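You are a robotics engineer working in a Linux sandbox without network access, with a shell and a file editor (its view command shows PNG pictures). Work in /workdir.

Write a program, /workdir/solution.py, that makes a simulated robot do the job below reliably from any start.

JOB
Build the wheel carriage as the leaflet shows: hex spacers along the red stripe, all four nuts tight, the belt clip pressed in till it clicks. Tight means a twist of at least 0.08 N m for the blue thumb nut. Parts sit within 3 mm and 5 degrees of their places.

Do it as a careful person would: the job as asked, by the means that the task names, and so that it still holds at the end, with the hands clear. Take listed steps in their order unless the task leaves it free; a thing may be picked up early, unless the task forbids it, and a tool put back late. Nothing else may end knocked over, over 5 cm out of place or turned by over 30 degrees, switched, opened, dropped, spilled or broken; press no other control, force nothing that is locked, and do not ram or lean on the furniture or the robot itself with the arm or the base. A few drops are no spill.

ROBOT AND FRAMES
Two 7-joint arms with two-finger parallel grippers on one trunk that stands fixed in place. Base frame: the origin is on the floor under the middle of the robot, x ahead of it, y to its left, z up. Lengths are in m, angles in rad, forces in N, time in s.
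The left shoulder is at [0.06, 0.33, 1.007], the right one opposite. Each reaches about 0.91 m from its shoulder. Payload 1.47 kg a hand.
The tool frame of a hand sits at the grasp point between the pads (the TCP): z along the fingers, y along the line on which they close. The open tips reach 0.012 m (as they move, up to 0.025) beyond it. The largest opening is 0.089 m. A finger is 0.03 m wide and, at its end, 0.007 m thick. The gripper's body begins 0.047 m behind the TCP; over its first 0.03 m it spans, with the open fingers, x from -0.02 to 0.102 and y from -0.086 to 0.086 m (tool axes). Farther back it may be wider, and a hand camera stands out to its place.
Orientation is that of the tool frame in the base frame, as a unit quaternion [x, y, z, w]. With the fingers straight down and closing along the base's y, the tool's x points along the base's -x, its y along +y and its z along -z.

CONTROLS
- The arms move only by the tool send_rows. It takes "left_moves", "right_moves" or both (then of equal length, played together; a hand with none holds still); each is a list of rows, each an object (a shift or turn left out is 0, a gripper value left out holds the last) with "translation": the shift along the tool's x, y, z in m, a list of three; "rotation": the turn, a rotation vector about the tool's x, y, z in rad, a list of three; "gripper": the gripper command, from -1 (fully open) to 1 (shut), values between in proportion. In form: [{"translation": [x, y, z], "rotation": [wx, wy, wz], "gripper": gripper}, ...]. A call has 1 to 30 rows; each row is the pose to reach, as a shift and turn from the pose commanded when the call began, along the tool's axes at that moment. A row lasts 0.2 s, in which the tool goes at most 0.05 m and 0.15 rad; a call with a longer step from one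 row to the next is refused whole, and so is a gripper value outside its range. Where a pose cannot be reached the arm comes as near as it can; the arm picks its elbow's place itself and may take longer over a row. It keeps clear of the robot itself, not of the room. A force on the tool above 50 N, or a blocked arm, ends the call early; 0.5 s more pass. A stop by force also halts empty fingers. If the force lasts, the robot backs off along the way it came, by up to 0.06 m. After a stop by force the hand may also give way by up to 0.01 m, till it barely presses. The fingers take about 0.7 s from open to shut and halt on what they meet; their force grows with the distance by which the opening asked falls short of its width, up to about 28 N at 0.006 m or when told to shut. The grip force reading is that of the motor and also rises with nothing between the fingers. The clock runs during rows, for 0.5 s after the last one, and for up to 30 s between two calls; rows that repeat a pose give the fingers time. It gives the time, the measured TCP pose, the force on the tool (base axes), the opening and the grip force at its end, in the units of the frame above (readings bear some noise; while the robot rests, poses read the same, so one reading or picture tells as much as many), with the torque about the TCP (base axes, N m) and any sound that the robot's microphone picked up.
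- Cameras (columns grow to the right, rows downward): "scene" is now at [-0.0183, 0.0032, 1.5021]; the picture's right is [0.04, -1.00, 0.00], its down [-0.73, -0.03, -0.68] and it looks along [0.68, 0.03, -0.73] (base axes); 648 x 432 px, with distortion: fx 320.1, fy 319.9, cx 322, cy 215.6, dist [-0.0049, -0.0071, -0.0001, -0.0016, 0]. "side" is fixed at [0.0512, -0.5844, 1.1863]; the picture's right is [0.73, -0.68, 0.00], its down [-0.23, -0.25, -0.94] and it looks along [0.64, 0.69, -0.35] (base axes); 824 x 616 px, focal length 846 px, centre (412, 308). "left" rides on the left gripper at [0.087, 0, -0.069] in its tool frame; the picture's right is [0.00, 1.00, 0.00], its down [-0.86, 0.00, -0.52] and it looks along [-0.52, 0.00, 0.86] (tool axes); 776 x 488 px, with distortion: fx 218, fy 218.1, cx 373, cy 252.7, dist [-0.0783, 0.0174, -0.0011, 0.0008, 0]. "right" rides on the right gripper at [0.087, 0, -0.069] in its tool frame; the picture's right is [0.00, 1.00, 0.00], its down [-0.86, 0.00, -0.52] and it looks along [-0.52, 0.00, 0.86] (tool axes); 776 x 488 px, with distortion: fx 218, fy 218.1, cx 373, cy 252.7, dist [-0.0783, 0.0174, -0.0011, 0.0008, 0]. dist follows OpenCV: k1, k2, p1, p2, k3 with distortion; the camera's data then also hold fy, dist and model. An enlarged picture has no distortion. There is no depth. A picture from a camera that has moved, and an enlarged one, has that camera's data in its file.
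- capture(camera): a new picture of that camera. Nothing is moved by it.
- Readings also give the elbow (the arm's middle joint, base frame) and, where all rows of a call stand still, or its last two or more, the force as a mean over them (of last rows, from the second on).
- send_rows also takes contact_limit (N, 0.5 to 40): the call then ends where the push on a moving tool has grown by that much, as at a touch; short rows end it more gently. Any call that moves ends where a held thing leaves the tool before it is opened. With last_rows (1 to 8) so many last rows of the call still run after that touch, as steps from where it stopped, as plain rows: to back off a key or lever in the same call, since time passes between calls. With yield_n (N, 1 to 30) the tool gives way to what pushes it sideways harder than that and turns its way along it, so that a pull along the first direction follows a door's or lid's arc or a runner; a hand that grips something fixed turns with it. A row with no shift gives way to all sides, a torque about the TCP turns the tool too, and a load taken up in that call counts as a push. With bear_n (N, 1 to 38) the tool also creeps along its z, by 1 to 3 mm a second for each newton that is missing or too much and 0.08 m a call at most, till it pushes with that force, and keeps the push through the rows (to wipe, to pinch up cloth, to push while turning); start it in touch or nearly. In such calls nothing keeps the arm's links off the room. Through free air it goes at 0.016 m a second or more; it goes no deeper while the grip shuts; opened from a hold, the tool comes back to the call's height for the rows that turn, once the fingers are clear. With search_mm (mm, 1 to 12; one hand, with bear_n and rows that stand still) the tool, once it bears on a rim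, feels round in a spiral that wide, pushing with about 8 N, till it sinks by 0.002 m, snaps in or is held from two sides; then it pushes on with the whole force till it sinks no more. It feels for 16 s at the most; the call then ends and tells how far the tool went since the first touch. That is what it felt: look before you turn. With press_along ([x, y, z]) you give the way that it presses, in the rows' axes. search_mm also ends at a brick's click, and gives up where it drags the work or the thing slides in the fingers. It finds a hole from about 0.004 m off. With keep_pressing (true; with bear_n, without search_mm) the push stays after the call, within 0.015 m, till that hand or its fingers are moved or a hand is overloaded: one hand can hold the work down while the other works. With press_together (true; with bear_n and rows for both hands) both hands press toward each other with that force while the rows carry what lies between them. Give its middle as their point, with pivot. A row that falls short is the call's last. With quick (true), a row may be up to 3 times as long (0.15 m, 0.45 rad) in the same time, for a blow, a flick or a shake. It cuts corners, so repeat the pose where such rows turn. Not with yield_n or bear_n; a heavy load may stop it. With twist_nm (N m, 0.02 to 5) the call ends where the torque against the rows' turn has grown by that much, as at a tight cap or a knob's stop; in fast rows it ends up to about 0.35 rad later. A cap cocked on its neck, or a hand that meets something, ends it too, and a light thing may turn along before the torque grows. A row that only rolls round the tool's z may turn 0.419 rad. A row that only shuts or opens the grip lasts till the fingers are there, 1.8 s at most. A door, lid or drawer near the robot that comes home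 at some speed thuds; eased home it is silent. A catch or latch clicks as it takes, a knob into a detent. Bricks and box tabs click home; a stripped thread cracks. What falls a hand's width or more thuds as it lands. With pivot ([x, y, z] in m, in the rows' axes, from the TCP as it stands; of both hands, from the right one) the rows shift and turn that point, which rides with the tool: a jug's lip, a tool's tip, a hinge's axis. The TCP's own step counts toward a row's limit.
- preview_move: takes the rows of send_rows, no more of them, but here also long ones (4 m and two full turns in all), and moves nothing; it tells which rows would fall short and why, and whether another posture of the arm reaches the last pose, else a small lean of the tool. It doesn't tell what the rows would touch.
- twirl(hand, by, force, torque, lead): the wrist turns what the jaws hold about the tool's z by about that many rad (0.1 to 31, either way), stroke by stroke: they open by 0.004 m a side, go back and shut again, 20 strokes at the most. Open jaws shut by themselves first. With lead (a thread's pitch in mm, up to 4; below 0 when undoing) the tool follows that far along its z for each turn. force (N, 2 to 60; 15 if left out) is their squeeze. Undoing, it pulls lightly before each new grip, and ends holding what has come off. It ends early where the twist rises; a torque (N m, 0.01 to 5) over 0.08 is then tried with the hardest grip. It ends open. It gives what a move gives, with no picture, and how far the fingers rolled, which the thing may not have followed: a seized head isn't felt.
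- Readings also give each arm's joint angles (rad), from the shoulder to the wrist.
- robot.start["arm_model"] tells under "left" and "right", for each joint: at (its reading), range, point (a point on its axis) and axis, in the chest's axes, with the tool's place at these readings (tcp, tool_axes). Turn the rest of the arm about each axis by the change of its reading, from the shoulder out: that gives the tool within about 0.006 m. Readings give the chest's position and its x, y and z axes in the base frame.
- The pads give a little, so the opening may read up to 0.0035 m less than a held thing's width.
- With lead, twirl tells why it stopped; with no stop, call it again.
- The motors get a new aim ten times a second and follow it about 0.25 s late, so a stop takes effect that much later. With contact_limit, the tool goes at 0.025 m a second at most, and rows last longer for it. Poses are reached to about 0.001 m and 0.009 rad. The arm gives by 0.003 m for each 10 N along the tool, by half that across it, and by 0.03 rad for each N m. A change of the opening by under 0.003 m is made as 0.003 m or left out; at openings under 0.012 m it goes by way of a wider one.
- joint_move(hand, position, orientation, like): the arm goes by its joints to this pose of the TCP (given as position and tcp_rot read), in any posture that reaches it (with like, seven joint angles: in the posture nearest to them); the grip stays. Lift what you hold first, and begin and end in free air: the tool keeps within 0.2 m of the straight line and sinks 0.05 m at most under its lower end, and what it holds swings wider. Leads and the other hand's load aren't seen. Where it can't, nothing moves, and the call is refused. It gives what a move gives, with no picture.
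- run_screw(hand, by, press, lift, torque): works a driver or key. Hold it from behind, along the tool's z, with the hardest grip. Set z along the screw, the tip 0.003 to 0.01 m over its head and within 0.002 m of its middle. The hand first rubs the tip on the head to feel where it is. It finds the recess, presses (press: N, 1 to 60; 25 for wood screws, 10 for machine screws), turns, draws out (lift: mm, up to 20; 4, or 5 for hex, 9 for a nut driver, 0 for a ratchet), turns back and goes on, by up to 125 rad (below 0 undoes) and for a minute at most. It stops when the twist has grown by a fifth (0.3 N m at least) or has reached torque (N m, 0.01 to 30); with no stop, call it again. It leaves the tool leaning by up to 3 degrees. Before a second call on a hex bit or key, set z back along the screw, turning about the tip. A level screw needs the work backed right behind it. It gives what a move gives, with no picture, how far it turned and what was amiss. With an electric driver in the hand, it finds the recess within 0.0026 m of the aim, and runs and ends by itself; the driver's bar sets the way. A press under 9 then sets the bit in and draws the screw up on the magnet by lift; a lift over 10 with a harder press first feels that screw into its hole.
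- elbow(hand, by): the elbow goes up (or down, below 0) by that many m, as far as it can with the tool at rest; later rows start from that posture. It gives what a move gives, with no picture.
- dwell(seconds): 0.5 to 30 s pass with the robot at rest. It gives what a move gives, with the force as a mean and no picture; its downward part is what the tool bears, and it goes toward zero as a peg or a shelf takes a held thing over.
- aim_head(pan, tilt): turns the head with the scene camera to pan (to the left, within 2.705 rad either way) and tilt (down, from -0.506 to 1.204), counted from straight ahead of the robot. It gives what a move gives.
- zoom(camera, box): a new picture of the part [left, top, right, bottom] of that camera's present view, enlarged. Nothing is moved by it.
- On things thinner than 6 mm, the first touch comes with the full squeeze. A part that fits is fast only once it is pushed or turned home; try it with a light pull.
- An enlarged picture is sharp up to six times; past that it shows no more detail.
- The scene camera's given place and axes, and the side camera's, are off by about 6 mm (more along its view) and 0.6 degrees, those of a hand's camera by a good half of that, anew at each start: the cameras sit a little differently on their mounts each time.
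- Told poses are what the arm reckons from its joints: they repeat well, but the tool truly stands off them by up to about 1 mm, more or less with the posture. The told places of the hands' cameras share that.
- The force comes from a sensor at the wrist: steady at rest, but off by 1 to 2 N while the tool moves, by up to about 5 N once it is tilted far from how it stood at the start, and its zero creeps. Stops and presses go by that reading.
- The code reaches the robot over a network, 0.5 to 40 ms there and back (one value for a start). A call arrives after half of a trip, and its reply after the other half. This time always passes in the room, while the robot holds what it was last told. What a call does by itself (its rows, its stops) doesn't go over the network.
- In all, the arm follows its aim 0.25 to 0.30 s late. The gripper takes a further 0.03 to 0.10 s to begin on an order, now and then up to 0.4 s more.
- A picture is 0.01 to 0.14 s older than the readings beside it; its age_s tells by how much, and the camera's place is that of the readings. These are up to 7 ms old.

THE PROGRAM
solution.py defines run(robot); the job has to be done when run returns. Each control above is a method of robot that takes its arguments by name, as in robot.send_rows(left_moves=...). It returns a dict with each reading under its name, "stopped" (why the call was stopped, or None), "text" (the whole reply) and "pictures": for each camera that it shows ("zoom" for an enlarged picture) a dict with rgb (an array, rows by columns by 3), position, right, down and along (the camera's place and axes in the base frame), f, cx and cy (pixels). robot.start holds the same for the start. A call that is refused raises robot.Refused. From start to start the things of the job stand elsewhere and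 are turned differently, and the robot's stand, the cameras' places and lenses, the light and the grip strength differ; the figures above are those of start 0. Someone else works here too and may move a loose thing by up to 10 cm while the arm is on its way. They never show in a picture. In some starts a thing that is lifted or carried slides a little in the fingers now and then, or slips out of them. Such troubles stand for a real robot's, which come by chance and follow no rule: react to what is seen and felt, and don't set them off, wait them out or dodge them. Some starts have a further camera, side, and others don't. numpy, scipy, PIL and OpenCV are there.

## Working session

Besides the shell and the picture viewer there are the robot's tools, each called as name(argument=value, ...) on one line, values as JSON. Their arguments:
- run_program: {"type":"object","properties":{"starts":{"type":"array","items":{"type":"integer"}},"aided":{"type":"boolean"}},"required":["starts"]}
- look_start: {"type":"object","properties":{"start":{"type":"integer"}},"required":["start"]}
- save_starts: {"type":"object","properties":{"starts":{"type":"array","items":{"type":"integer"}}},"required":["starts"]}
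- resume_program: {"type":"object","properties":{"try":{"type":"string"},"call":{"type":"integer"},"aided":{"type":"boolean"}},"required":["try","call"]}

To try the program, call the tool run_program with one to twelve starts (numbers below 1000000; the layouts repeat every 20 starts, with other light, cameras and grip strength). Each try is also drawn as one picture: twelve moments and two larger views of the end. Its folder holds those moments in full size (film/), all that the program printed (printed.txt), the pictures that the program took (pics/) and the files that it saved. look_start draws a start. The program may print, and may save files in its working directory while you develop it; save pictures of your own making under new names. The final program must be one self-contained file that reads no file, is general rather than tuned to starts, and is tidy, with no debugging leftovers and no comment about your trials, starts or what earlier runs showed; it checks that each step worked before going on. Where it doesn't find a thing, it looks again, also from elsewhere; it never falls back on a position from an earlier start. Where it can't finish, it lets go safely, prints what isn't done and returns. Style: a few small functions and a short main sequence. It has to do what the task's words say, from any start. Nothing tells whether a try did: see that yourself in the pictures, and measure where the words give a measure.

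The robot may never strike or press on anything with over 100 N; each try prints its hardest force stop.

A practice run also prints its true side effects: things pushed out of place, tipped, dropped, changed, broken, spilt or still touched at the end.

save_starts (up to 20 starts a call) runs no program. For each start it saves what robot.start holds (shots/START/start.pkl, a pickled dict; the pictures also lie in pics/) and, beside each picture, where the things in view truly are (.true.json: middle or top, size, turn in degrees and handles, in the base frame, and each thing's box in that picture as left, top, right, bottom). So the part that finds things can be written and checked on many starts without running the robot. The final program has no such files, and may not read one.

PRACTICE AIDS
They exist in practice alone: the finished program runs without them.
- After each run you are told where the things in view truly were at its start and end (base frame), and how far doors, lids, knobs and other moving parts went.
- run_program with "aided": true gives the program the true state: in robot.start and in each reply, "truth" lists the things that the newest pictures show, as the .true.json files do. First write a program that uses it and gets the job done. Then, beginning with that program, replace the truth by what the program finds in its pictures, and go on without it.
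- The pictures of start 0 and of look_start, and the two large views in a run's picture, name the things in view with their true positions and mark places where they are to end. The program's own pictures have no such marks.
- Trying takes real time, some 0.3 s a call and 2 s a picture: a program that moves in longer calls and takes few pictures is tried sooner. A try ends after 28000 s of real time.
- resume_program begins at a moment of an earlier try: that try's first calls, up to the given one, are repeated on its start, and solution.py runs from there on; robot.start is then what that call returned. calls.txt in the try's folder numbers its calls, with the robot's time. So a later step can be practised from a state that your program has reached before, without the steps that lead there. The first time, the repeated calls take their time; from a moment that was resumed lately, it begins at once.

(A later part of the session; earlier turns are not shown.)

```bash
cd /workdir; sed -n 1,330p solution.py
```

```text
"""Builds the wheel carriage of the leaflet with two arms and their hand cameras.

Lengths are in m. A pose is [x, y, z, yaw] of the middle of a part's underside; at yaw 0 a
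part's long side lies along y and the base's red stripe points away from the robot.
"""
from contextlib import suppress
from copy import copy

import cv2
import numpy as np
from scipy.optimize import least_squares
from scipy.spatial.transform import Rotation

MM = 0.001
UP = np.array([0.0, 0.0, 1.0])

# The kit.
NAMES = dict(round='round spacer', hex='hex spacer', wheel='wheel')
SYMMETRY = {'hex': np.pi / 3, 'clip': np.pi, 'plate': np.pi, 'plate askew': np.pi}  # in yaw
HEIGHT = dict(round=9 * MM, hex=9 * MM, wheel=11 * MM, nut=12 * MM, plate=4 * MM, clip=18.5 * MM, base=8 * MM)
WIDTH = dict(round=12 * MM, hex=12 * MM, wheel=24 * MM, nut=16 * MM, plate=19 * MM, clip=24 * MM, base=69 * MM)
COLOURS = dict(round=['grey'], hex=['yellow'], wheel=['red'], nut=['blue'], plate=['grey'], clip=['yellow', 'red'])
FACE = dict(round=4.6, hex=4.4, wheel=5.8, nut=5.6, plate=20, clip=5.5)  # radius (mm) at which the top has that colour
UPRIGHT = dict(round=0.6, hex=0.7, wheel=0.7, nut=0.58, plate=0.65, clip=0.75)  # share of edges met from close by
BASE_SEEN = {'posts': 0.4, 'near posts': 0.58, 'plate': 0.35}  # the same for the marks that tell the base's pose
POSTS = np.array([[20, 32, 0], [20, -32, 0], [-20, 32, 0], [-20, -32, 0]]) * MM  # stripe side first
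BASE_HALF = np.array([34, 48]) * MM
STRIPE = np.array([32, 0, 8]) * MM  # its middle
POST_TOP = 52.5 * MM
SOCKET = 6 * MM
PLATE_STAND = 8.5 * MM
MAT = 3 * MM
CENTRE = np.zeros(3)
SPACERS = ('hex', 'hex', 'round', 'round')
SLIDING = ('round', 'hex', 'wheel')  # once they are on a post, they go down it by themselves
STACK = ((8 * MM, SPACERS), (17 * MM, ('wheel',) * 4), (28 * MM, SPACERS))  # height and parts of each layer
SEAT = dict(plate=37 * MM, nut=45.5 * MM, clip=42.5 * MM)  # where they rest before they are turned or pressed


# ---------------------------------------------------------------- shapes

def spin(yaw):
    return Rotation.from_euler('z', yaw).as_matrix()


def wrap(angle, period=2 * np.pi):
    return (angle + period / 2) % period - period / 2


def place(points, pose):
    return points @ spin(pose[3]).T + pose[:3]


def line(a, b, count):
    """Edge samples from a to b (given in mm), each a short segment along the edge."""
    a, b = np.array(a) * MM, np.array(b) * MM
    middles = a + (np.arange(count)[:, None] + 0.5) / count * (b - a)
    half = (b - a) / np.linalg.norm(b - a) * 0.1 * MM
    return np.stack([middles - half, middles + half], 1)


def ring(radius, z, count):
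    angles = np.arange(count)[:, None] * 2 * np.pi / count + [-0.02, 0.02]
    return np.stack([radius * np.cos(angles), radius * np.sin(angles), z + 0 * angles], -1) * MM


def disc(radius, count=36):
    angles = np.arange(count) * 2 * np.pi / count
    return radius * np.c_[np.cos(angles), np.sin(angles)]


def box(half_x, half_y):
    return np.array([[1, 1], [-1, 1], [-1, -1], [1, -1]]) * [half_x, half_y]


def polygon(corners, z, pitch):
    return np.vstack([line([*a, z], [*b, z], round(np.linalg.norm(b - a) / pitch))
                      for a, b in zip(corners, np.roll(corners, -1, 0))])


def prism(section, *heights):
    return np.vstack([np.c_[section, np.full(len(section), z)] for z in heights])


def solid(kind, tip=0, roll=0):
    """The convex pieces (the main one first) of a part that is rolled about its axis and tipped toward -x."""
    pieces = dict(round=[prism(disc(6), 0, 9)], hex=[prism(disc(6.93, 6), 0, 9)],
                  wheel=[np.vstack([prism(disc(12), 2.5, 8.5), prism(disc(9.7), 0, 11)])],
                  nut=[prism(disc(8), 3.5, 12), prism(disc(5.75), 0, 3.5)],
                  clip=[prism(box(7, 12), 5, 18.5), prism(box(4, 7), 0, 5)])[kind]
    pieces = [Rotation.from_euler('zy', [roll, -tip], degrees=True).apply(piece * MM) for piece in pieces]
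    return [piece - [*pieces[0].mean(0)[:2], np.vstack(pieces)[:, 2].min()] for piece in pieces]


# The ways in which the small parts can come to rest; the bare name stands for upright.
RESTS = {kind: solid(kind) for kind in ('round', 'hex', 'wheel', 'clip')}
FALLEN = {'round on its side': solid('round', 90), 'hex on its side': solid('hex', 90, 30),
          'wheel on its side': solid('wheel', 90), 'nut on its side': solid('nut', 90),
          'nut upside down': solid('nut', 180), 'clip on its side': solid('clip', 90),
          'clip on its end': solid('clip', 90, 90), 'clip upside down': solid('clip', 180)}
RESTS.update(FALLEN)
HEIGHT.update({rest: np.vstack(pieces)[:, 2].max() for rest, pieces in FALLEN.items()})
WIDTH.update({rest: np.ptp(np.vstack(pieces)[:, :2], axis=0).max() for rest, pieces in FALLEN.items()})
HEIGHT['plate askew'], WIDTH['plate askew'] = HEIGHT['plate'], WIDTH['plate']


def thread(post, eye):
    """The bright threaded end of a post as seen from eye."""
    bearing = np.arctan2(*(eye - post)[1::-1])
    x, y, top = -2.5 * np.sin(bearing), 2.5 * np.cos(bearing), POST_TOP / MM
    sides = [line([s * x, s * y, top - 12], [s * x, s * y, top - 2.5], 10) for s in (1, -1)]
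    return np.vstack(sides + [ring(1.5, top, 20)]) + post


def outline(kind, eye):
    """The edges by which a thing is known, in its own frame."""
    top = HEIGHT.get(kind, 0) / MM
    if kind == 'round':
        edges = [ring(6.0, top, 48), ring(3.15, top, 24)]
    elif kind == 'hex':
        edges = [polygon(disc(6.93, 6), top, 0.87), ring(2.7, top, 30)]
    elif kind == 'wheel':
        edges = [ring(8.0, top, 40), ring(6.95, top, 30), ring(4.55, top, 30)]
    elif kind == 'nut':
        edges = [ring(8.0, top, 54), ring(3.25, top, 20)]
    elif kind == 'plate':
        edges = [polygon(box(29, 44), top, 3)] + [ring(3.0, top, 12) + post for post in POSTS]
    elif kind == 'clip':
        edges = [polygon(box(6.9, 12), top, 1.3)]
    else:
        edges = [thread(post, eye) for post in (POSTS[2:] if kind == 'near posts' else POSTS)]
    return np.vstack(edges)


# ---------------------------------------------------------------- seeing

def slopes(rgb):
    """Colour gradients along the columns and the rows, evened out over light and shade."""
    tone = cv2.GaussianBlur(np.sqrt(rgb.astype(np.float32) + 8), (0, 0), 0.9)
    return cv2.Sobel(tone, -1, 1, 0) / 8, cv2.Sobel(tone, -1, 0, 1) / 8


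def sample(image, pixels):
    pixels = pixels.astype(np.float32)
    return cv2.remap(image, pixels[..., 0], pixels[..., 1], cv2.INTER_CUBIC)


def camera_axes(picture):
    return np.column_stack([picture[k] for k in ('right', 'down', 'along')])


class View:
    """A picture with its camera; mount is the turn and shift of the camera off its told place."""

    def __init__(self, picture, mount=np.zeros(6)):
        told = Rotation.from_matrix(camera_axes(picture))
        self.picture, self.rgb = picture, picture['rgb']
        self.axes = (told * Rotation.from_rotvec(mount[:3])).as_matrix()
        self.eye = picture['position'] + told.apply(mount[3:])
        self.f, self.centre = picture['f'], np.array([picture['cx'], picture['cy']])

    def project(self, points):
        local = (points - self.eye) @ self.axes
        flat = local[..., :2] / np.maximum(local[..., 2:], 1e-3)
        if 'dist' in self.picture:
            r2 = (flat ** 2).sum(-1, keepdims=True).clip(0, 3)
            flat = flat * (1 + self.picture['dist'][0] * r2 + self.picture['dist'][1] * r2 ** 2)
        return self.f * flat + self.centre

    def on_level(self, pixels, z):
        rays = np.concatenate([(pixels - self.centre) / self.f, np.ones_like(pixels[..., :1])], -1) @ self.axes.T
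        return self.eye + rays * (z - self.eye[2]) / rays[..., 2:]

    def plan(self, corner, shape, cell):
        """The level plane through corner as seen from above; rows run along x, columns along y."""
        x, y = np.mgrid[:shape[0], :shape[1]] * cell
        return sample(self.rgb, self.project(corner + np.stack([x, y, 0 * x], -1)))

    def without(self, bodies, mat):
        """A copy in which these convex bodies, and the mat if asked, are painted over with the colours around."""
        view, mask = copy(self), cv2.dilate(np.uint8(is_green(cv2.medianBlur(self.rgb, 5)) * mat), np.ones((9, 9)))
        for body in bodies:
            cv2.fillConvexPoly(mask, cv2.convexHull(np.int32(self.project(body))), 1)
        view.rgb = cv2.inpaint(self.rgb, mask, 3, cv2.INPAINT_TELEA)
        return view

    def edges(self, kind, pose):
        return outline(kind, spin(-pose[3]) @ (self.eye - pose[:3]))


def peaks(scores, cell, count, apart=8 * MM):
    """Yields the score, layer and offset from the middle of the highest separate peaks in a stack of maps."""
    top, layer = np.max(scores, 0), np.argmax(scores, 0)
    for _ in range(count):
        row, column = np.unravel_index(top.argmax(), top.shape)
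        yield top[row, column], layer[row, column], ([row, column] - np.array(top.shape) // 2) * cell
        cv2.circle(top, (int(column), int(row)), int(apart / cell), -1.0, -1)


def search(view, kind, guess, span, turns=(0.0,), count=1, apart=8 * MM):
    """The poses within span (in x and y) of guess at which the outline matches best."""
    top = guess[2] + HEIGHT.get(kind, POST_TOP)
    cell = np.linalg.norm(view.eye - [*guess[:2], top]) / view.f
    traces = [view.on_level(view.project(place(view.edges(kind, pose), pose)), top)[..., :2] - guess[:2]
              for pose in guess + np.outer(turns, [0, 0, 0, 1])]
    rim, reach = int(abs(np.vstack(traces)).max() / cell) + 2, np.ceil(np.ones(2) * span / cell).astype(int)
    gy, gx = slopes(view.plan(np.r_[guess[:2] - (reach + rim) * cell, top], 2 * (reach + rim) + 1, cell))
    xx, yy, xy = (gx * gx).sum(2), (gy * gy).sum(2), (gx * gy).sum(2)
    field = np.dstack([yy - xx, -2 * xy]) / (xx + yy + 0.2 ** 2)[..., None]
    scores = []
    for trace in traces:
        angle = 2 * np.arctan2(*(trace[:, 1] - trace[:, 0]).T[::-1])
        template = np.zeros((2 * rim + 1, 2 * rim + 1, 2), np.float32)
        rows, columns = np.round(trace.mean(1) / cell).astype(int).T + rim
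        np.add.at(template, (rows, columns), np.c_[np.cos(angle), np.sin(angle)] / len(trace))
        scores.append(cv2.matchTemplate(field, template, cv2.TM_CCORR))
    return [guess + np.r_[offset, 0, turns[turn]] for _, turn, offset in peaks(scores, cell, count, apart)]


def fit(view, kind, pose, free):
    """Refines the free entries of pose on the picture's edges; also gives the share of edges met."""
    start, pose, (gu, gv), edges = pose, pose.copy(), slopes(view.rgb), view.edges(kind, pose)

    def misses(values):
        pose[free], bloom = values[:-1], values[-1]
        return ((view.project(place(edges.mean(1), pose)) - targets) * normals).sum(1) - bloom * brighter

    for reach in (4.0, 2.5, 2.0):
        ends = view.project(place(edges, pose))
        normals = (ends[:, 1] - ends[:, 0])[:, ::-1] * [1, -1]
        normals /= np.linalg.norm(normals, axis=1, keepdims=True)
        offsets = np.arange(-reach, reach + 0.01, 0.125)
        probes = ends.mean(1)[:, None] + offsets[:, None] * normals[:, None]
        u, v, (nu, nv) = sample(gu, probes), sample(gv, probes), normals.T[..., None, None]
        across, along = u * nu + v * nv, u * nv - v * nu
        peak = np.arange(len(edges)), np.linalg.norm(across, axis=2).argmax(1)
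        strength = np.linalg.norm(across[peak], axis=1)
        good = (strength > np.maximum(0.12, 2 * np.linalg.norm(along[peak], axis=1))) & (abs(offsets[peak[1]]) < reach)
        targets, brighter = probes[peak], np.tanh(2 * across[peak].mean(1))
        if good.sum() < 12:
            return pose, 0.0
        result = least_squares(lambda values: np.r_[misses(values)[good], 0.5 * values[-1]], np.r_[pose[free], 0],
                               loss='cauchy', f_scale=0.4, x_scale=np.r_[np.array([MM, MM, MM, 0.02])[free], 5])
        met = good & (abs(misses(result.x)) < 1.0)
    return (pose, met.mean()) if np.linalg.norm(pose[:3] - start[:3]) < 15 * MM else (start, 0.0)


def best(fits):
    return max(fits, key=lambda found: found[1])


def fit_plate(view, pose, free):
    """Like fit, begun from several sides: the lower edge of the plate's rim can pass for the upper."""
    ahead = np.cross(UP, view.axes[:, 0])
    starts = [pose + np.r_[ahead * shift * MM, yaw] for shift in (0, -1.5, 1.5) for yaw in (0, -0.025, 0.025)]
    return best(fit(view, 'plate', start, free) for start in starts)


def colour_names(rgb):
    r, g, b = np.moveaxis(rgb + 1.0, -1, 0)
    return np.select([(b > 1.35 * r) & (b > 1.1 * g), g > 1.15 * r, (b < 0.85 * g) & (b < r - 20), r > 1.3 * g],
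                     ['blue', 'green', 'yellow', 'red'], 'grey')


def colour(view, points):
    """The name of the colour that the picture mostly has at these points."""
    return colour_names(np.median(sample(view.rgb, view.project(points)).reshape(-1, 3), 0)).item()


def face_colour(view, kind, pose):
    return colour(view, place(ring(FACE[kind], HEIGHT[kind] / MM, 24), pose))


def turns_of(kind):
    """The yaws at which an outline looks different."""
    limit, step = dict(hex=(30, 10), clip=(90, 10), plate=(90, 4)).get(kind, (0, 1))
    return np.radians(np.arange(-limit, limit + 1, step))


def confirm(view, kind, guesses, least):
    """The best pose refined from these, if edges and colour there are those of such a part; else None."""
    if kind == 'plate':
        pose, share = fit_plate(view, guesses[0], [0, 1, 2, 3])
    else:
        pose, share = best(fit(view, kind, guess, [0, 1, 3] if kind in SYMMETRY else [0, 1]) for guess in guesses)
    seen = face_colour(view, kind, pose)
    if (share >= least and seen in COLOURS[kind]) or (share > 0.85 and seen not in COLOURS['wheel']):
        return pose


def locate(view, kind, guess, span, least=0.5):
    """The pose of the part of that kind within span of guess, or None."""
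    return confirm(view, kind, search(view, kind, guess, span, turns_of(kind), 3, 2 * MM), least)


def upright_parts(view, kind, middle, span, count):
    """The poses of the upright parts of that kind within span of middle."""
    poses = []
    for guess in search(view, kind, middle, span, turns_of(kind), count):
        pose = confirm(view, kind, [guess], 0.4)
        if pose is not None and all(np.linalg.norm(pose[:2] - other[:2]) > 0.9 * WIDTH[kind] for other in poses):
            poses.append(pose)
    return poses


def stands_out(rgb, kind):
    """Where a picture may show such a part: it differs from its surroundings other than by being in shade."""
    near, around = cv2.medianBlur(rgb, 3), cv2.medianBlur(rgb, 101)
    ratio = np.log((near + 10.0) / (around + 10.0))
    possible = np.isin(colour_names(near), COLOURS[kind]) if kind in ('nut', 'clip', 'hex') else ~is_green(near)
    return possible & ((np.ptp(ratio, axis=2) > 0.2) | (ratio.mean(2) > 0.3) | (ratio.mean(2) < -1.1))


def match(views, kind, guess, span, count=1):
    """The overlaps, rests and poses at which a part's silhouette best covers things within span of guess."""
    cell, rim, level = 0.5 * MM, 64, guess[2] + 7 * MM
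    half = int(span / cell) + rim
    options = [(rest, yaw) for rest in RESTS if rest.startswith(kind) for yaw in np.radians(np.arange(0, 360, 7.5))]
    scores = np.zeros((len(options), 2 * (half - rim) + 1, 2 * (half - rim) + 1), np.float32)
    for view in views:
        things = np.uint8(stands_out(view.plan(np.r_[guess[:2] - half * cell, level], [2 * half + 1] * 2, cell), kind))
        for score, (rest, yaw) in zip(scores, options):
            mask = np.zeros((2 * rim + 1, 2 * rim + 1), np.uint8)
            for piece in RESTS[rest]:
                cast = view.on_level(view.project(place(piece, np.r_[guess[:3], yaw])), level) - guess[:3]
                cv2.fillConvexPoly(mask, cv2.convexHull(np.int32(8 * (cast[:, 1::-1] / cell + rim))), 1, shift=3)
            inside = cv2.matchTemplate(things, mask, cv2.TM_CCORR)
            near = cv2.matchTemplate(things, cv2.dilate(mask, np.ones((13, 13))), cv2.TM_CCORR)
            score += inside / (mask.sum() + near - inside) / len(views)
    return [(score, options[i][0], np.r_[guess[:2] + offset, guess[2], options[i][1]])
```

```bash
cd /workdir; cmp solution.py /tmp/sol_034.py && echo same; ls runs | tail -3; sed -n 330,760p solution.py
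```

```text
same
033_start50
033_start51
033_start54
    return [(score, options[i][0], np.r_[guess[:2] + offset, guess[2], options[i][1]])
            for score, i, offset in peaks(scores, cell, count)]


def find_stripe(view, middle, span):
    """The base's pose by its red stripe, or None."""
    corner = np.r_[middle[:2] - span, middle[2] + STRIPE[2]]
    r, g, b = np.moveaxis(view.plan(corner, (2 * span / MM).astype(int), MM).astype(np.float32), -1, 0)
    red = (r > 1.6 * g + 10) & (b > 0.75 * g)
    count, labels = cv2.connectedComponents(cv2.dilate(red.astype(np.uint8), np.ones((13, 13))))
    for label in range(1, count):
        centre, size, angle = cv2.minAreaRect(np.argwhere(red & (labels == label)))
        if 70 < max(size) < 105 and min(size) < 9:
            for yaw in np.radians(angle + 90 * (size[0] > size[1]) + np.array([0, -180])):
                pose = np.r_[corner + np.r_[centre, 0] * MM - spin(yaw) @ STRIPE, wrap(yaw)]
                if colour(view, place(ring(12, 8, 24), pose)) == 'grey':
                    return pose


def is_green(rgb):
    r, g, b = np.moveaxis(rgb.astype(np.float32), -1, 0)
    return (g > 1.2 * r + 2) & (g > 1.05 * b + 2)


def find_mat(views, heights=np.arange(0.55, 0.95, 0.003)):
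    """The middle of the mat, at the height where the views agree on it best; None if it isn't seen."""
    cell, found = 5 * MM, [(None, 0.3)]
    for z in heights:
        corner = np.array([0.2, -0.7, z])
        votes = sum(is_green(view.plan(corner, (190, 280), cell)).astype(np.uint8) for view in views)
        count, labels, stats, _ = cv2.connectedComponentsWithStats(np.minimum(votes, 1))
        shared = np.bincount(labels[votes > 1], minlength=count + 1)
        mat = shared.argmax()
        if shared[mat] * cell ** 2 > 0.02:
            middle = cv2.minAreaRect(np.argwhere((labels == mat) & (votes > 1)))[0]
            found.append((corner + np.r_[middle, 0] * cell, (votes[labels == mat] - 1.0).mean()))
    return best(found)[0]


# ---------------------------------------------------------------- hands

TIP = 25 * MM  # how far the fingertips reach beyond the TCP at small openings
FULL_OPENING = 88.8 * MM
WRIST = 0.247  # from the TCP back to the wrist joint
REACH = 0.715  # from the shoulder out to the wrist
ELBOW_UP = [-0.2, 0.4, 0.4, 1.8, -0.15, 1.1]
CLEAR = 75 * MM  # height over the mat at which fingertips and loads pass over the work
THINNEST = 7 * MM  # every part is thicker than this, a post is thinner
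STROKE = 3.65  # one stroke on a nut, in rad
PUSH = 2 * MM  # how far the hand leads a nut down during a stroke
TWIST = 0.13  # N m
SLACK = dict(nut=2.2 * MM, clip=1.8 * MM)  # how far over its seat a part may end; 1.2 mm for the others
TRIES = 10
GRIP_HEIGHT = {'plate': 5 * MM, 'plate askew': 5 * MM, 'clip': 10 * MM}  # of the fingertips over the part's underside
TIPPING_YAW = 0.15  # toward the hand's own side, which keeps its elbow in
# For tipping a fallen part up: the fingers' lean, how far ahead of their middle it is gripped, its symmetry in yaw.
TIPPING = {'round on its side': (0.1, 9 * MM, np.pi), 'hex on its side': (0.1, 9 * MM, np.pi),
           'wheel on its side': (0.26, 8 * MM, np.pi), 'nut on its side': (0.26, 5 * MM, 2 * np.pi),
           'nut upside down': (0.2, 6 * MM, 0.01), 'clip on its side': (0.4, MM, 2 * np.pi),
           'clip on its end': (0.4, 2 * MM, 2 * np.pi), 'clip upside down': (0.3, 5 * MM, np.pi)}


class Setback(Exception):
    """A step that did not work."""


def expect(result, otherwise):
    if result is None or (isinstance(result, (bool, np.bool_)) and not result):
        raise Setback(otherwise)
    return result


def attitude(yaw, tilt=0.0):
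    """Tool axes with the fingers down and leaning toward yaw by tilt; they close along the turned y."""
    return Rotation.from_euler('ZY', [yaw, -tilt]).as_matrix() @ np.diag([-1.0, 1.0, -1.0])


def heading(axes):
    return np.arctan2(-axes[0, 1], axes[1, 1])


def lean(axes):
    return -np.arcsin(axes[2, 0])


def command(opening):
    return float(np.clip(1 - 2 * opening / FULL_OPENING, -1, 1))


class Hand:
    """One arm with its gripper and camera."""

    def __init__(self, robot, name):
        self.robot, self.name, self.side = robot, name, 1 if name == 'left' else -1
        self.shoulder = np.array(robot.start['chest position']) + [0.06, 0.33 * self.side, 0]
        self.floor, self.clicked, self.balked = 0.0, False, []
        self.hold = self.first_view = self.mat_view = None
        self.read(robot.start)
        picture = robot.start['pictures'][name]
        self.mount = np.zeros(6)
        self.camera = self.axes.T @ (picture['position'] - self.position), self.axes.T @ camera_axes(picture)

    def read(self, reply):
        self.position = np.array(reply[self.name + '_position'])
        self.axes = Rotation.from_quat(reply[self.name + '_tcp_rot']).as_matrix()
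        self.width, self.joints = reply[self.name + '_width'], reply[self.name + '_joint angles']
        self.clicked |= any(sound in str(reply.get('heard')) for sound in ('snap', 'click'))

    def call(self, control, **arguments):
        try:
            reply = getattr(self.robot, control)(**arguments)
        except self.robot.Refused as refusal:
            raise Setback(f'the robot refused a move ({refusal})') from refusal
        self.read(reply)
        if self.hold is not None and self.width < THINNEST:
            self.hold = None
            raise Setback('a part slipped out of the fingers')
        return reply

    def send(self, rows, **options):
        return self.call('send_rows', **{self.name + '_moves': rows}, **options)

    def bearing(self, point):
        return np.arctan2(*(point[:2] - self.shoulder[:2])[::-1])

    def outward(self, point):
        """The heading over point at which the wrist has nearly its whole turn ahead of it."""
        return self.bearing(point) + 0.1 * self.side

    def wrist(self, position, axes):
        """Roughly the last joint's angle at a pose."""
        return (self.side * (heading(axes) - self.bearing(position)) + 0.3) % (2 * np.pi) - 3.3

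    def swing(self, position, axes):
        """How far the heading turns on the way to a pose, going round the side that the wrist allows."""
        by_shoulder = self.bearing(position) - self.bearing(self.position)
        roughly = by_shoulder + self.side * (self.wrist(position, axes) - self.joints[6])
        return roughly + wrap(heading(axes) - heading(self.axes) - roughly)

    def turn_upright(self, position, axes):
        """Does the swing from or to a far backward lean upright, lest the forearm sweep sideways."""
        for end in (self.axes, axes):
            if lean(end) < -0.6 and abs(self.swing(position, axes)) > 0.5:
                self.move(self.position, attitude(heading(end)))

    def move(self, position, axes=None, opening=None, step=0.04, touch=None):
        """Goes in a straight line, easing in and out; with touch (N) it may end at a contact. Gives if it arrived."""
        if axes is not None:
            self.turn_upright(position, axes)
        swing, goal = (0, self.axes) if axes is None else (self.swing(position, axes), axes)
        shift = self.axes.T @ (position - self.position)
        turn = Rotation.from_matrix(self.axes.T @ goal).as_rotvec()
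        count = int(1.6 * max(np.linalg.norm(shift) / step, max(np.linalg.norm(turn), abs(swing)) / 0.14)) + 2
        if count > 28:
            halfway = attitude(heading(self.axes) + swing / 2, (lean(self.axes) + lean(goal)) / 2)
            return (self.move((position + self.position) / 2, None if axes is None else halfway, opening, step, touch)
                    and self.move(position, axes, opening, step, touch))
        shares = np.sin(np.pi / 2 * np.minimum(np.arange(1, count + 3) / count, 1)) ** 2
        grip = {} if opening is None else dict(gripper=command(opening))
        rows = [dict(translation=(shift * s).tolist(), rotation=(turn * s).tolist(), **grip) for s in shares]
        self.send(rows, **(dict(contact_limit=touch) if touch else {}))
        short = np.linalg.norm(self.position - position)
        return short < 4 * MM if touch else expect(short < 7 * MM, 'the arm did not get to its place')

    def roll(self, angle, push=0.0, opening=None, step=0.41, **options):
        """Sets the opening, shifts by push along the fingers and rolls about them; gives if it was stopped."""
        count = int(abs(angle) / step) + 1
        rows = [dict(translation=[0, 0, push], rotation=[0, 0, angle * i / count]) for i in range(count + 1)]
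        grip = [] if opening is None else [dict(gripper=command(opening))]
        return bool(self.send(grip + rows, **options)['stopped'])

    def feel_for_hole(self):
        self.send([{}] * 3, bear_n=4, search_mm=2, press_along=(self.axes.T @ -UP).tolist())

    def raise_elbow(self, position, axes):
        """Goes to a pose in free air in the posture that keeps the elbow up, away from the room."""
        self.call('joint_move', hand=self.name, like=[*ELBOW_UP, self.wrist(position, axes)],
                  position=position.tolist(), orientation=Rotation.from_matrix(axes).as_quat().tolist())
        expect(np.linalg.norm(self.position - position) < 0.01, 'the arm did not get to its place')

    def grip(self, opening):
        self.send([dict(gripper=command(opening))])

    def over(self, point):
        """The TCP's place at passing height over point."""
        return np.r_[point[:2], self.floor + CLEAR + TIP]

    def rise(self):
        if self.over(self.position)[2] > self.position[2] + 2 * MM:
            self.move(self.over(self.position), step=0.015)

    def release(self):
        """Opens a little and rises."""
        self.hold = None
        self.grip(self.width + 7 * MM)
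        self.rise()

    def look(self, point, zoom):
        """An enlarged picture around point; the tool's pose is taken anew from the camera's."""
        (offset, turn), lens = self.camera, self.robot.start['pictures'][self.name]
        right, down, along = (self.axes @ turn).T
        told = dict(lens, position=self.position + self.axes @ offset, right=right, down=down, along=along)
        size = np.array(lens['rgb'].shape[1::-1])
        corner = np.clip(View(told, self.mount).project(point) - size / zoom / 2, 0, size - size / zoom)
        reply = self.robot.zoom(camera=self.name, box=[*corner.tolist(), *(corner + size / zoom).tolist()])
        picture = reply['pictures']['zoom']
        self.axes = Rotation.from_matrix(camera_axes(picture) @ turn.T).as_matrix()
        self.position = picture['position'] - self.axes @ offset
        return View(picture, self.mount)

    def approach(self, point, yaw, period=None):
        """The most upright axes, turned to yaw as far as the wrist lets, that bring the tips over point; or None."""
        short = self.side * (self.outward(point) - yaw)
        if period:
            yaw += self.side * period * np.ceil((short - 0.05) / period)
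        else:
            yaw += self.side * max(short, 0)
        for tilt in sorted(np.arange(-25, 26) * 0.02, key=abs):
            wrist = point + CLEAR * UP - (WRIST + TIP) * attitude(yaw, tilt)[:, 2]
            if np.linalg.norm(wrist - self.shoulder) < REACH:
                return attitude(yaw, tilt)

    def centred(self, pose):
        """The pose of an oblong part once the shut fingers have centred and squared it."""
        across = self.axes[:, 1]
        return np.r_[pose[:3] - across * (across @ (pose[:3] - self.position)),
                     pose[3] + wrap(heading(self.axes) - pose[3], np.pi)]

    def take_hold(self, pose):
        """Notes that a part at pose now rides with the tool."""
        self.hold = self.axes.T @ (pose[:3] - self.position), self.axes.T @ spin(pose[3])

    def held_pose(self):
        offset, turn = self.hold
        return np.r_[self.position + self.axes @ offset, heading(self.axes @ turn)]

    def carry(self, pose, step=0.015, touch=None):
        """Brings the held part to pose."""
        offset, turn = self.hold
        axes = spin(pose[3]) @ turn.T
        return self.move(pose[:3] - axes @ offset, axes, step=step, touch=touch)


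# ---------------------------------------------------------------- the bench

def calibrate(hand, marks):
    """Finds how the camera sits on the hand, and the mat's height, by viewing the same parts from several sides."""
    kinds, poses = [kind for kind, _ in marks], np.array([pose for _, pose in marks])
    middle, tops, shots = np.median(poses[:, :3], 0), np.array([HEIGHT[kind] for kind in kinds]), []
    first = np.r_[hand.mount, middle[2], poses[:, :2].ravel()]
    doubt = np.r_[[0.01] * 3, [5 * MM] * 3, 10 * MM, [20 * MM] * (2 * len(poses))]

    def misses(values):
        spots = values[7:].reshape(-1, 2)
        seen = [View(picture, values[:6]).on_level(pixels, values[6] + tops[which, None])[:, :2] - spots[which]
                for picture, which, pixels in shots]
        return np.r_[np.concatenate(seen).ravel() / (0.2 * MM), (values - first) / doubt]

    values = first
    for yaw, tilt, height in ((0.1, 0, 0.18), (0.1, 0, 0.08), (0.8, 0, 0.1), (1.6, 0, 0.1), (1.6, 0.35, 0.1),
                              (0.1, 0.4, 0.08), (0.1, -0.2, 0.12)):
        hand.move(middle + height * UP, attitude(hand.side * yaw, tilt))
        view = hand.look(middle, 1.4 + 9 * height)
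        found = [locate(view, kind, pose, 15 * MM, 0.4) for kind, pose in zip(kinds, poses)]
        which = [i for i, pose in enumerate(found) if pose is not None]
        if which:
            pixels = view.project(np.array([found[i][:3] + tops[i] * UP for i in which]))
            shots.append((view.picture, which, pixels))
            values = least_squares(misses, values, loss='soft_l1', x_scale=doubt).x
            hand.mount, poses[:, 2], poses[:, :2] = values[:6], values[6], values[7:].reshape(-1, 2)
    hand.floor = values[6]
    return len(shots) >= 5 and np.median(abs(misses(values))) < 2


class Bench:
    """The two hands and what they know about the mat and the base."""

    def __init__(self, robot):
        self.left, self.right = self.hands = [Hand(robot, name) for name in ('left', 'right')]
        self.robot, self.upset = robot, False
        self.mat = self.base = self.active = None
        self.fitted, self.tried, self.first_heights = [], [], {}

    @property
    def covered(self):
        return any(kind == 'plate' for kind, _, _ in self.fitted)

    @property
    def workplace(self):
        """The base's pose for the work: at the near side of the mat, where both hands reach all posts upright."""
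        return np.array([min(self.mat[0] - 0.085, self.left.shoulder[0] + 0.57), self.mat[1], self.active.floor, 0])

    def use(self, hand):
        """Makes room for hand."""
        if self.active not in (None, hand):
            self.park(self.active)
        self.active = hand
        return hand

    def hover(self, hand, offset, axes):
        """Goes to a place high over the hand's side of the mat; wide turns are made only there."""
        position = self.mat + np.array(offset) * [1, hand.side, 1]
        if np.linalg.norm(hand.position - position) < 2 * MM and np.allclose(hand.axes, axes, atol=0.02):
            return
        with suppress(Setback):
            hand.rise()
            if abs(hand.swing(position, axes)) > 1.6:
                hand.move(position)
            hand.move(position, axes, FULL_OPENING)
        if abs(hand.joints[2] - ELBOW_UP[2]) > 0.3 or np.linalg.norm(hand.position - position) > 0.01:
            hand.raise_elbow(position, axes)

    def park(self, hand, yaw=0.1):
        self.hover(hand, [-0.14, 0.25, 0.22], attitude(yaw * hand.side))

    def look_down(self, hand, point, zoom):
        """A picture of point from high over the mat."""
        self.hover(self.use(hand), [-0.06, 0.16, 0.22], attitude(0.0, 0.26))
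        return hand.look(point, zoom)

    def overview(self, hand):
        hand.mat_view = self.look_down(hand, self.mat + [0, 0.12 * hand.side, 0], 2)
        hand.first_view = hand.first_view or hand.mat_view
        return hand.mat_view

    def survey(self, hand, kind):
        """The upright parts of that kind on the hand's side of the mat."""
        middle = np.r_[self.mat[:2] + [0, 0.12 * hand.side], hand.floor + PLATE_STAND * (kind == 'plate'), 0]
        view = self.overview(hand) if self.base is None else self.bare(self.overview(hand), hand.floor)
        return upright_parts(view, kind, middle, np.array([0.16, 0.2]), 16)

    def clearing(self, hand):
        """A pose on the barest mat within the hand's easy reach."""
        cell = 2 * MM
        corner = np.r_[self.mat[:2] + [-0.15, 0.2 * hand.side - 0.1], hand.floor]
        room = cv2.distanceTransform(np.uint8(is_green(hand.mat_view.plan(corner, (120, 101), cell))), cv2.DIST_L2, 5)
        window = room[30:86, 35:66]
        point = corner + np.r_[np.array(np.unravel_index(window.argmax(), window.shape)) + [30, 35], 0] * cell
        return np.r_[point, TIPPING_YAW * hand.side]

    def on(self, spot, height):
        """The pose at that spot of the base, that high over the mat."""
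        return np.r_[place(spot + height * UP, self.base), self.base[3]]

    def on_base(self, pose, margin=0.0):
        return (abs(spin(-self.base[3]) @ (pose[:3] - self.base[:3]))[:2] < BASE_HALF + margin).all()

    def bare(self, view, level):
        """The view with all of the carriage painted out, but for its face at that level."""
        on_top, plate = level > self.base[2] + 4 * MM, (SEAT['plate'], SEAT['plate'] + HEIGHT['plate'] + SOCKET)
        bodies = [prism(disc(5 * MM), HEIGHT['base'], POST_TOP + MM) + post for post in POSTS]
        bodies += [prism(disc(WIDTH[kind] / 2 + 2.5 * MM), seat - MM, seat + HEIGHT[kind] + MM) + spot
                   for kind, spot, seat in self.fitted if kind != 'plate']
        bodies.append(prism(box(4, 50) * MM, 0) + STRIPE if on_top else prism(box(*BASE_HALF + 3 * MM), 0, 9 * MM))
        if self.covered and not on_top:
            bodies.append(prism(box(*BASE_HALF), *plate))
        return view.without([place(body, self.base) for body in bodies], on_top)

    def off_posts(self, points):
        """How far points are from the nearest post."""
        return np.linalg.norm(points[..., None, :2] - place(POSTS, self.base)[:, :2], axis=-1).min(-1)


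# ---------------------------------------------------------------- finding parts

def close_up(hand, kind, pose):
    return hand.look(pose[:3] + HEIGHT[kind] * UP, 3.2 if kind == 'plate' else 6)


def see_held(hand, kind, guess, span):
    """The pose of the part in the shut fingers, or None. They hide the clip's ends, but they also centre it."""
    view = close_up(hand, kind, guess)
    if kind != 'clip':
        return locate(view, kind, guess, span, 0.25)
    guess = hand.centred(guess)
    starts = [guess, *search(view, kind, guess, span, count=3, apart=2 * MM)]
    pose, share = best(fit(view, kind, hand.centred(start), [0, 1]) for start in starts)
    return hand.centred(pose) if share > 0.25 else None


def suspects(view, kind, middle, span):
    """Scores and poses of the things within span of middle that may be a part of that kind, in any rest."""
    found = [(1.0, pose) for pose in upright_parts(view, kind, middle, span, 6)]
    others = [other for other in UPRIGHT if other not in (kind, 'plate')]
    for overlap, _, pose in match([view], kind, middle, span, 6):
        if overlap > 0.5 and all(locate(view, other, pose, 5 * MM) is None for other in others):
            found.append((overlap, pose))
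    return found


def strays(bench, hand, kind):
    """The places of loose parts of that kind that lie on the carriage."""
    middle = bench.on(CENTRE, SEAT['plate'] + HEIGHT['plate'] if bench.covered else HEIGHT['base'])
    beyond = bench.base[:3] + [0.045, 0, 0]
    bench.overview(hand)
    hand.move(hand.over(beyond), hand.approach(beyond, 0.0), FULL_OPENING)
    view = bench.bare(hand.look(middle[:3], 2.5), middle[2])
    found = sorted(suspects(view, kind, middle, 0.05), key=lambda item: -item[0])
    return [pose for _, pose in found if bench.on_base(pose, 5 * MM) and bench.off_posts(pose) > 9 * MM]


def change(hand, pose):
    """How much the place of pose differs between the hand's first and latest overview."""
    corner = pose[:3] + np.array([-5, -5, 6]) * MM
    then, now = [View(view.picture, hand.mount).plan(corner, (11, 11), MM) for view in (hand.first_view, hand.mat_view)]
    return np.mean(abs(np.log((now + 20.0) / (then + 20.0))).max(2))


def comb(bench, hand, kind):
    """Scores and poses of what may be such a part, newly come to the hand's side of the table; patch by patch."""
    found = []
    bench.overview(hand)
    for x in np.arange(-0.16, 0.17, 0.08):
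        for y in np.arange(0, 0.33, 0.08):
            middle = np.r_[bench.mat[:2] + [x, y * hand.side], hand.floor, 0]
            found += suspects(bench.bare(bench.look_down(hand, middle[:3], 6), hand.floor), kind, middle, 0.043)
    return [(score, hand, pose) for score, pose in found
            if not bench.on_base(pose) and (score == 1 or change(hand, pose) > 0.25)]


def sightings(bench, kind):
    """Yields a hand and a place for each thing that may be a loose part of that kind, the likeliest first."""
    hands = bench.hands if kind in ('round', 'hex', 'plate') else bench.hands[::-1]
    if bench.upset and kind != 'plate':
        yield from [(bench.active, pose) for pose in strays(bench, bench.active, kind)]
    for hand in hands * 2:
        poses = [pose for pose in bench.survey(hand, kind) if not bench.on_base(pose)]
        for pose in sorted(poses, key=lambda pose: np.linalg.norm(pose[:2] - bench.base[:2])):
            if kind != 'plate':
                pose = locate(bench.look_down(hand, pose[:3], 6), kind, pose, 4 * MM)
            if pose is not None:
```

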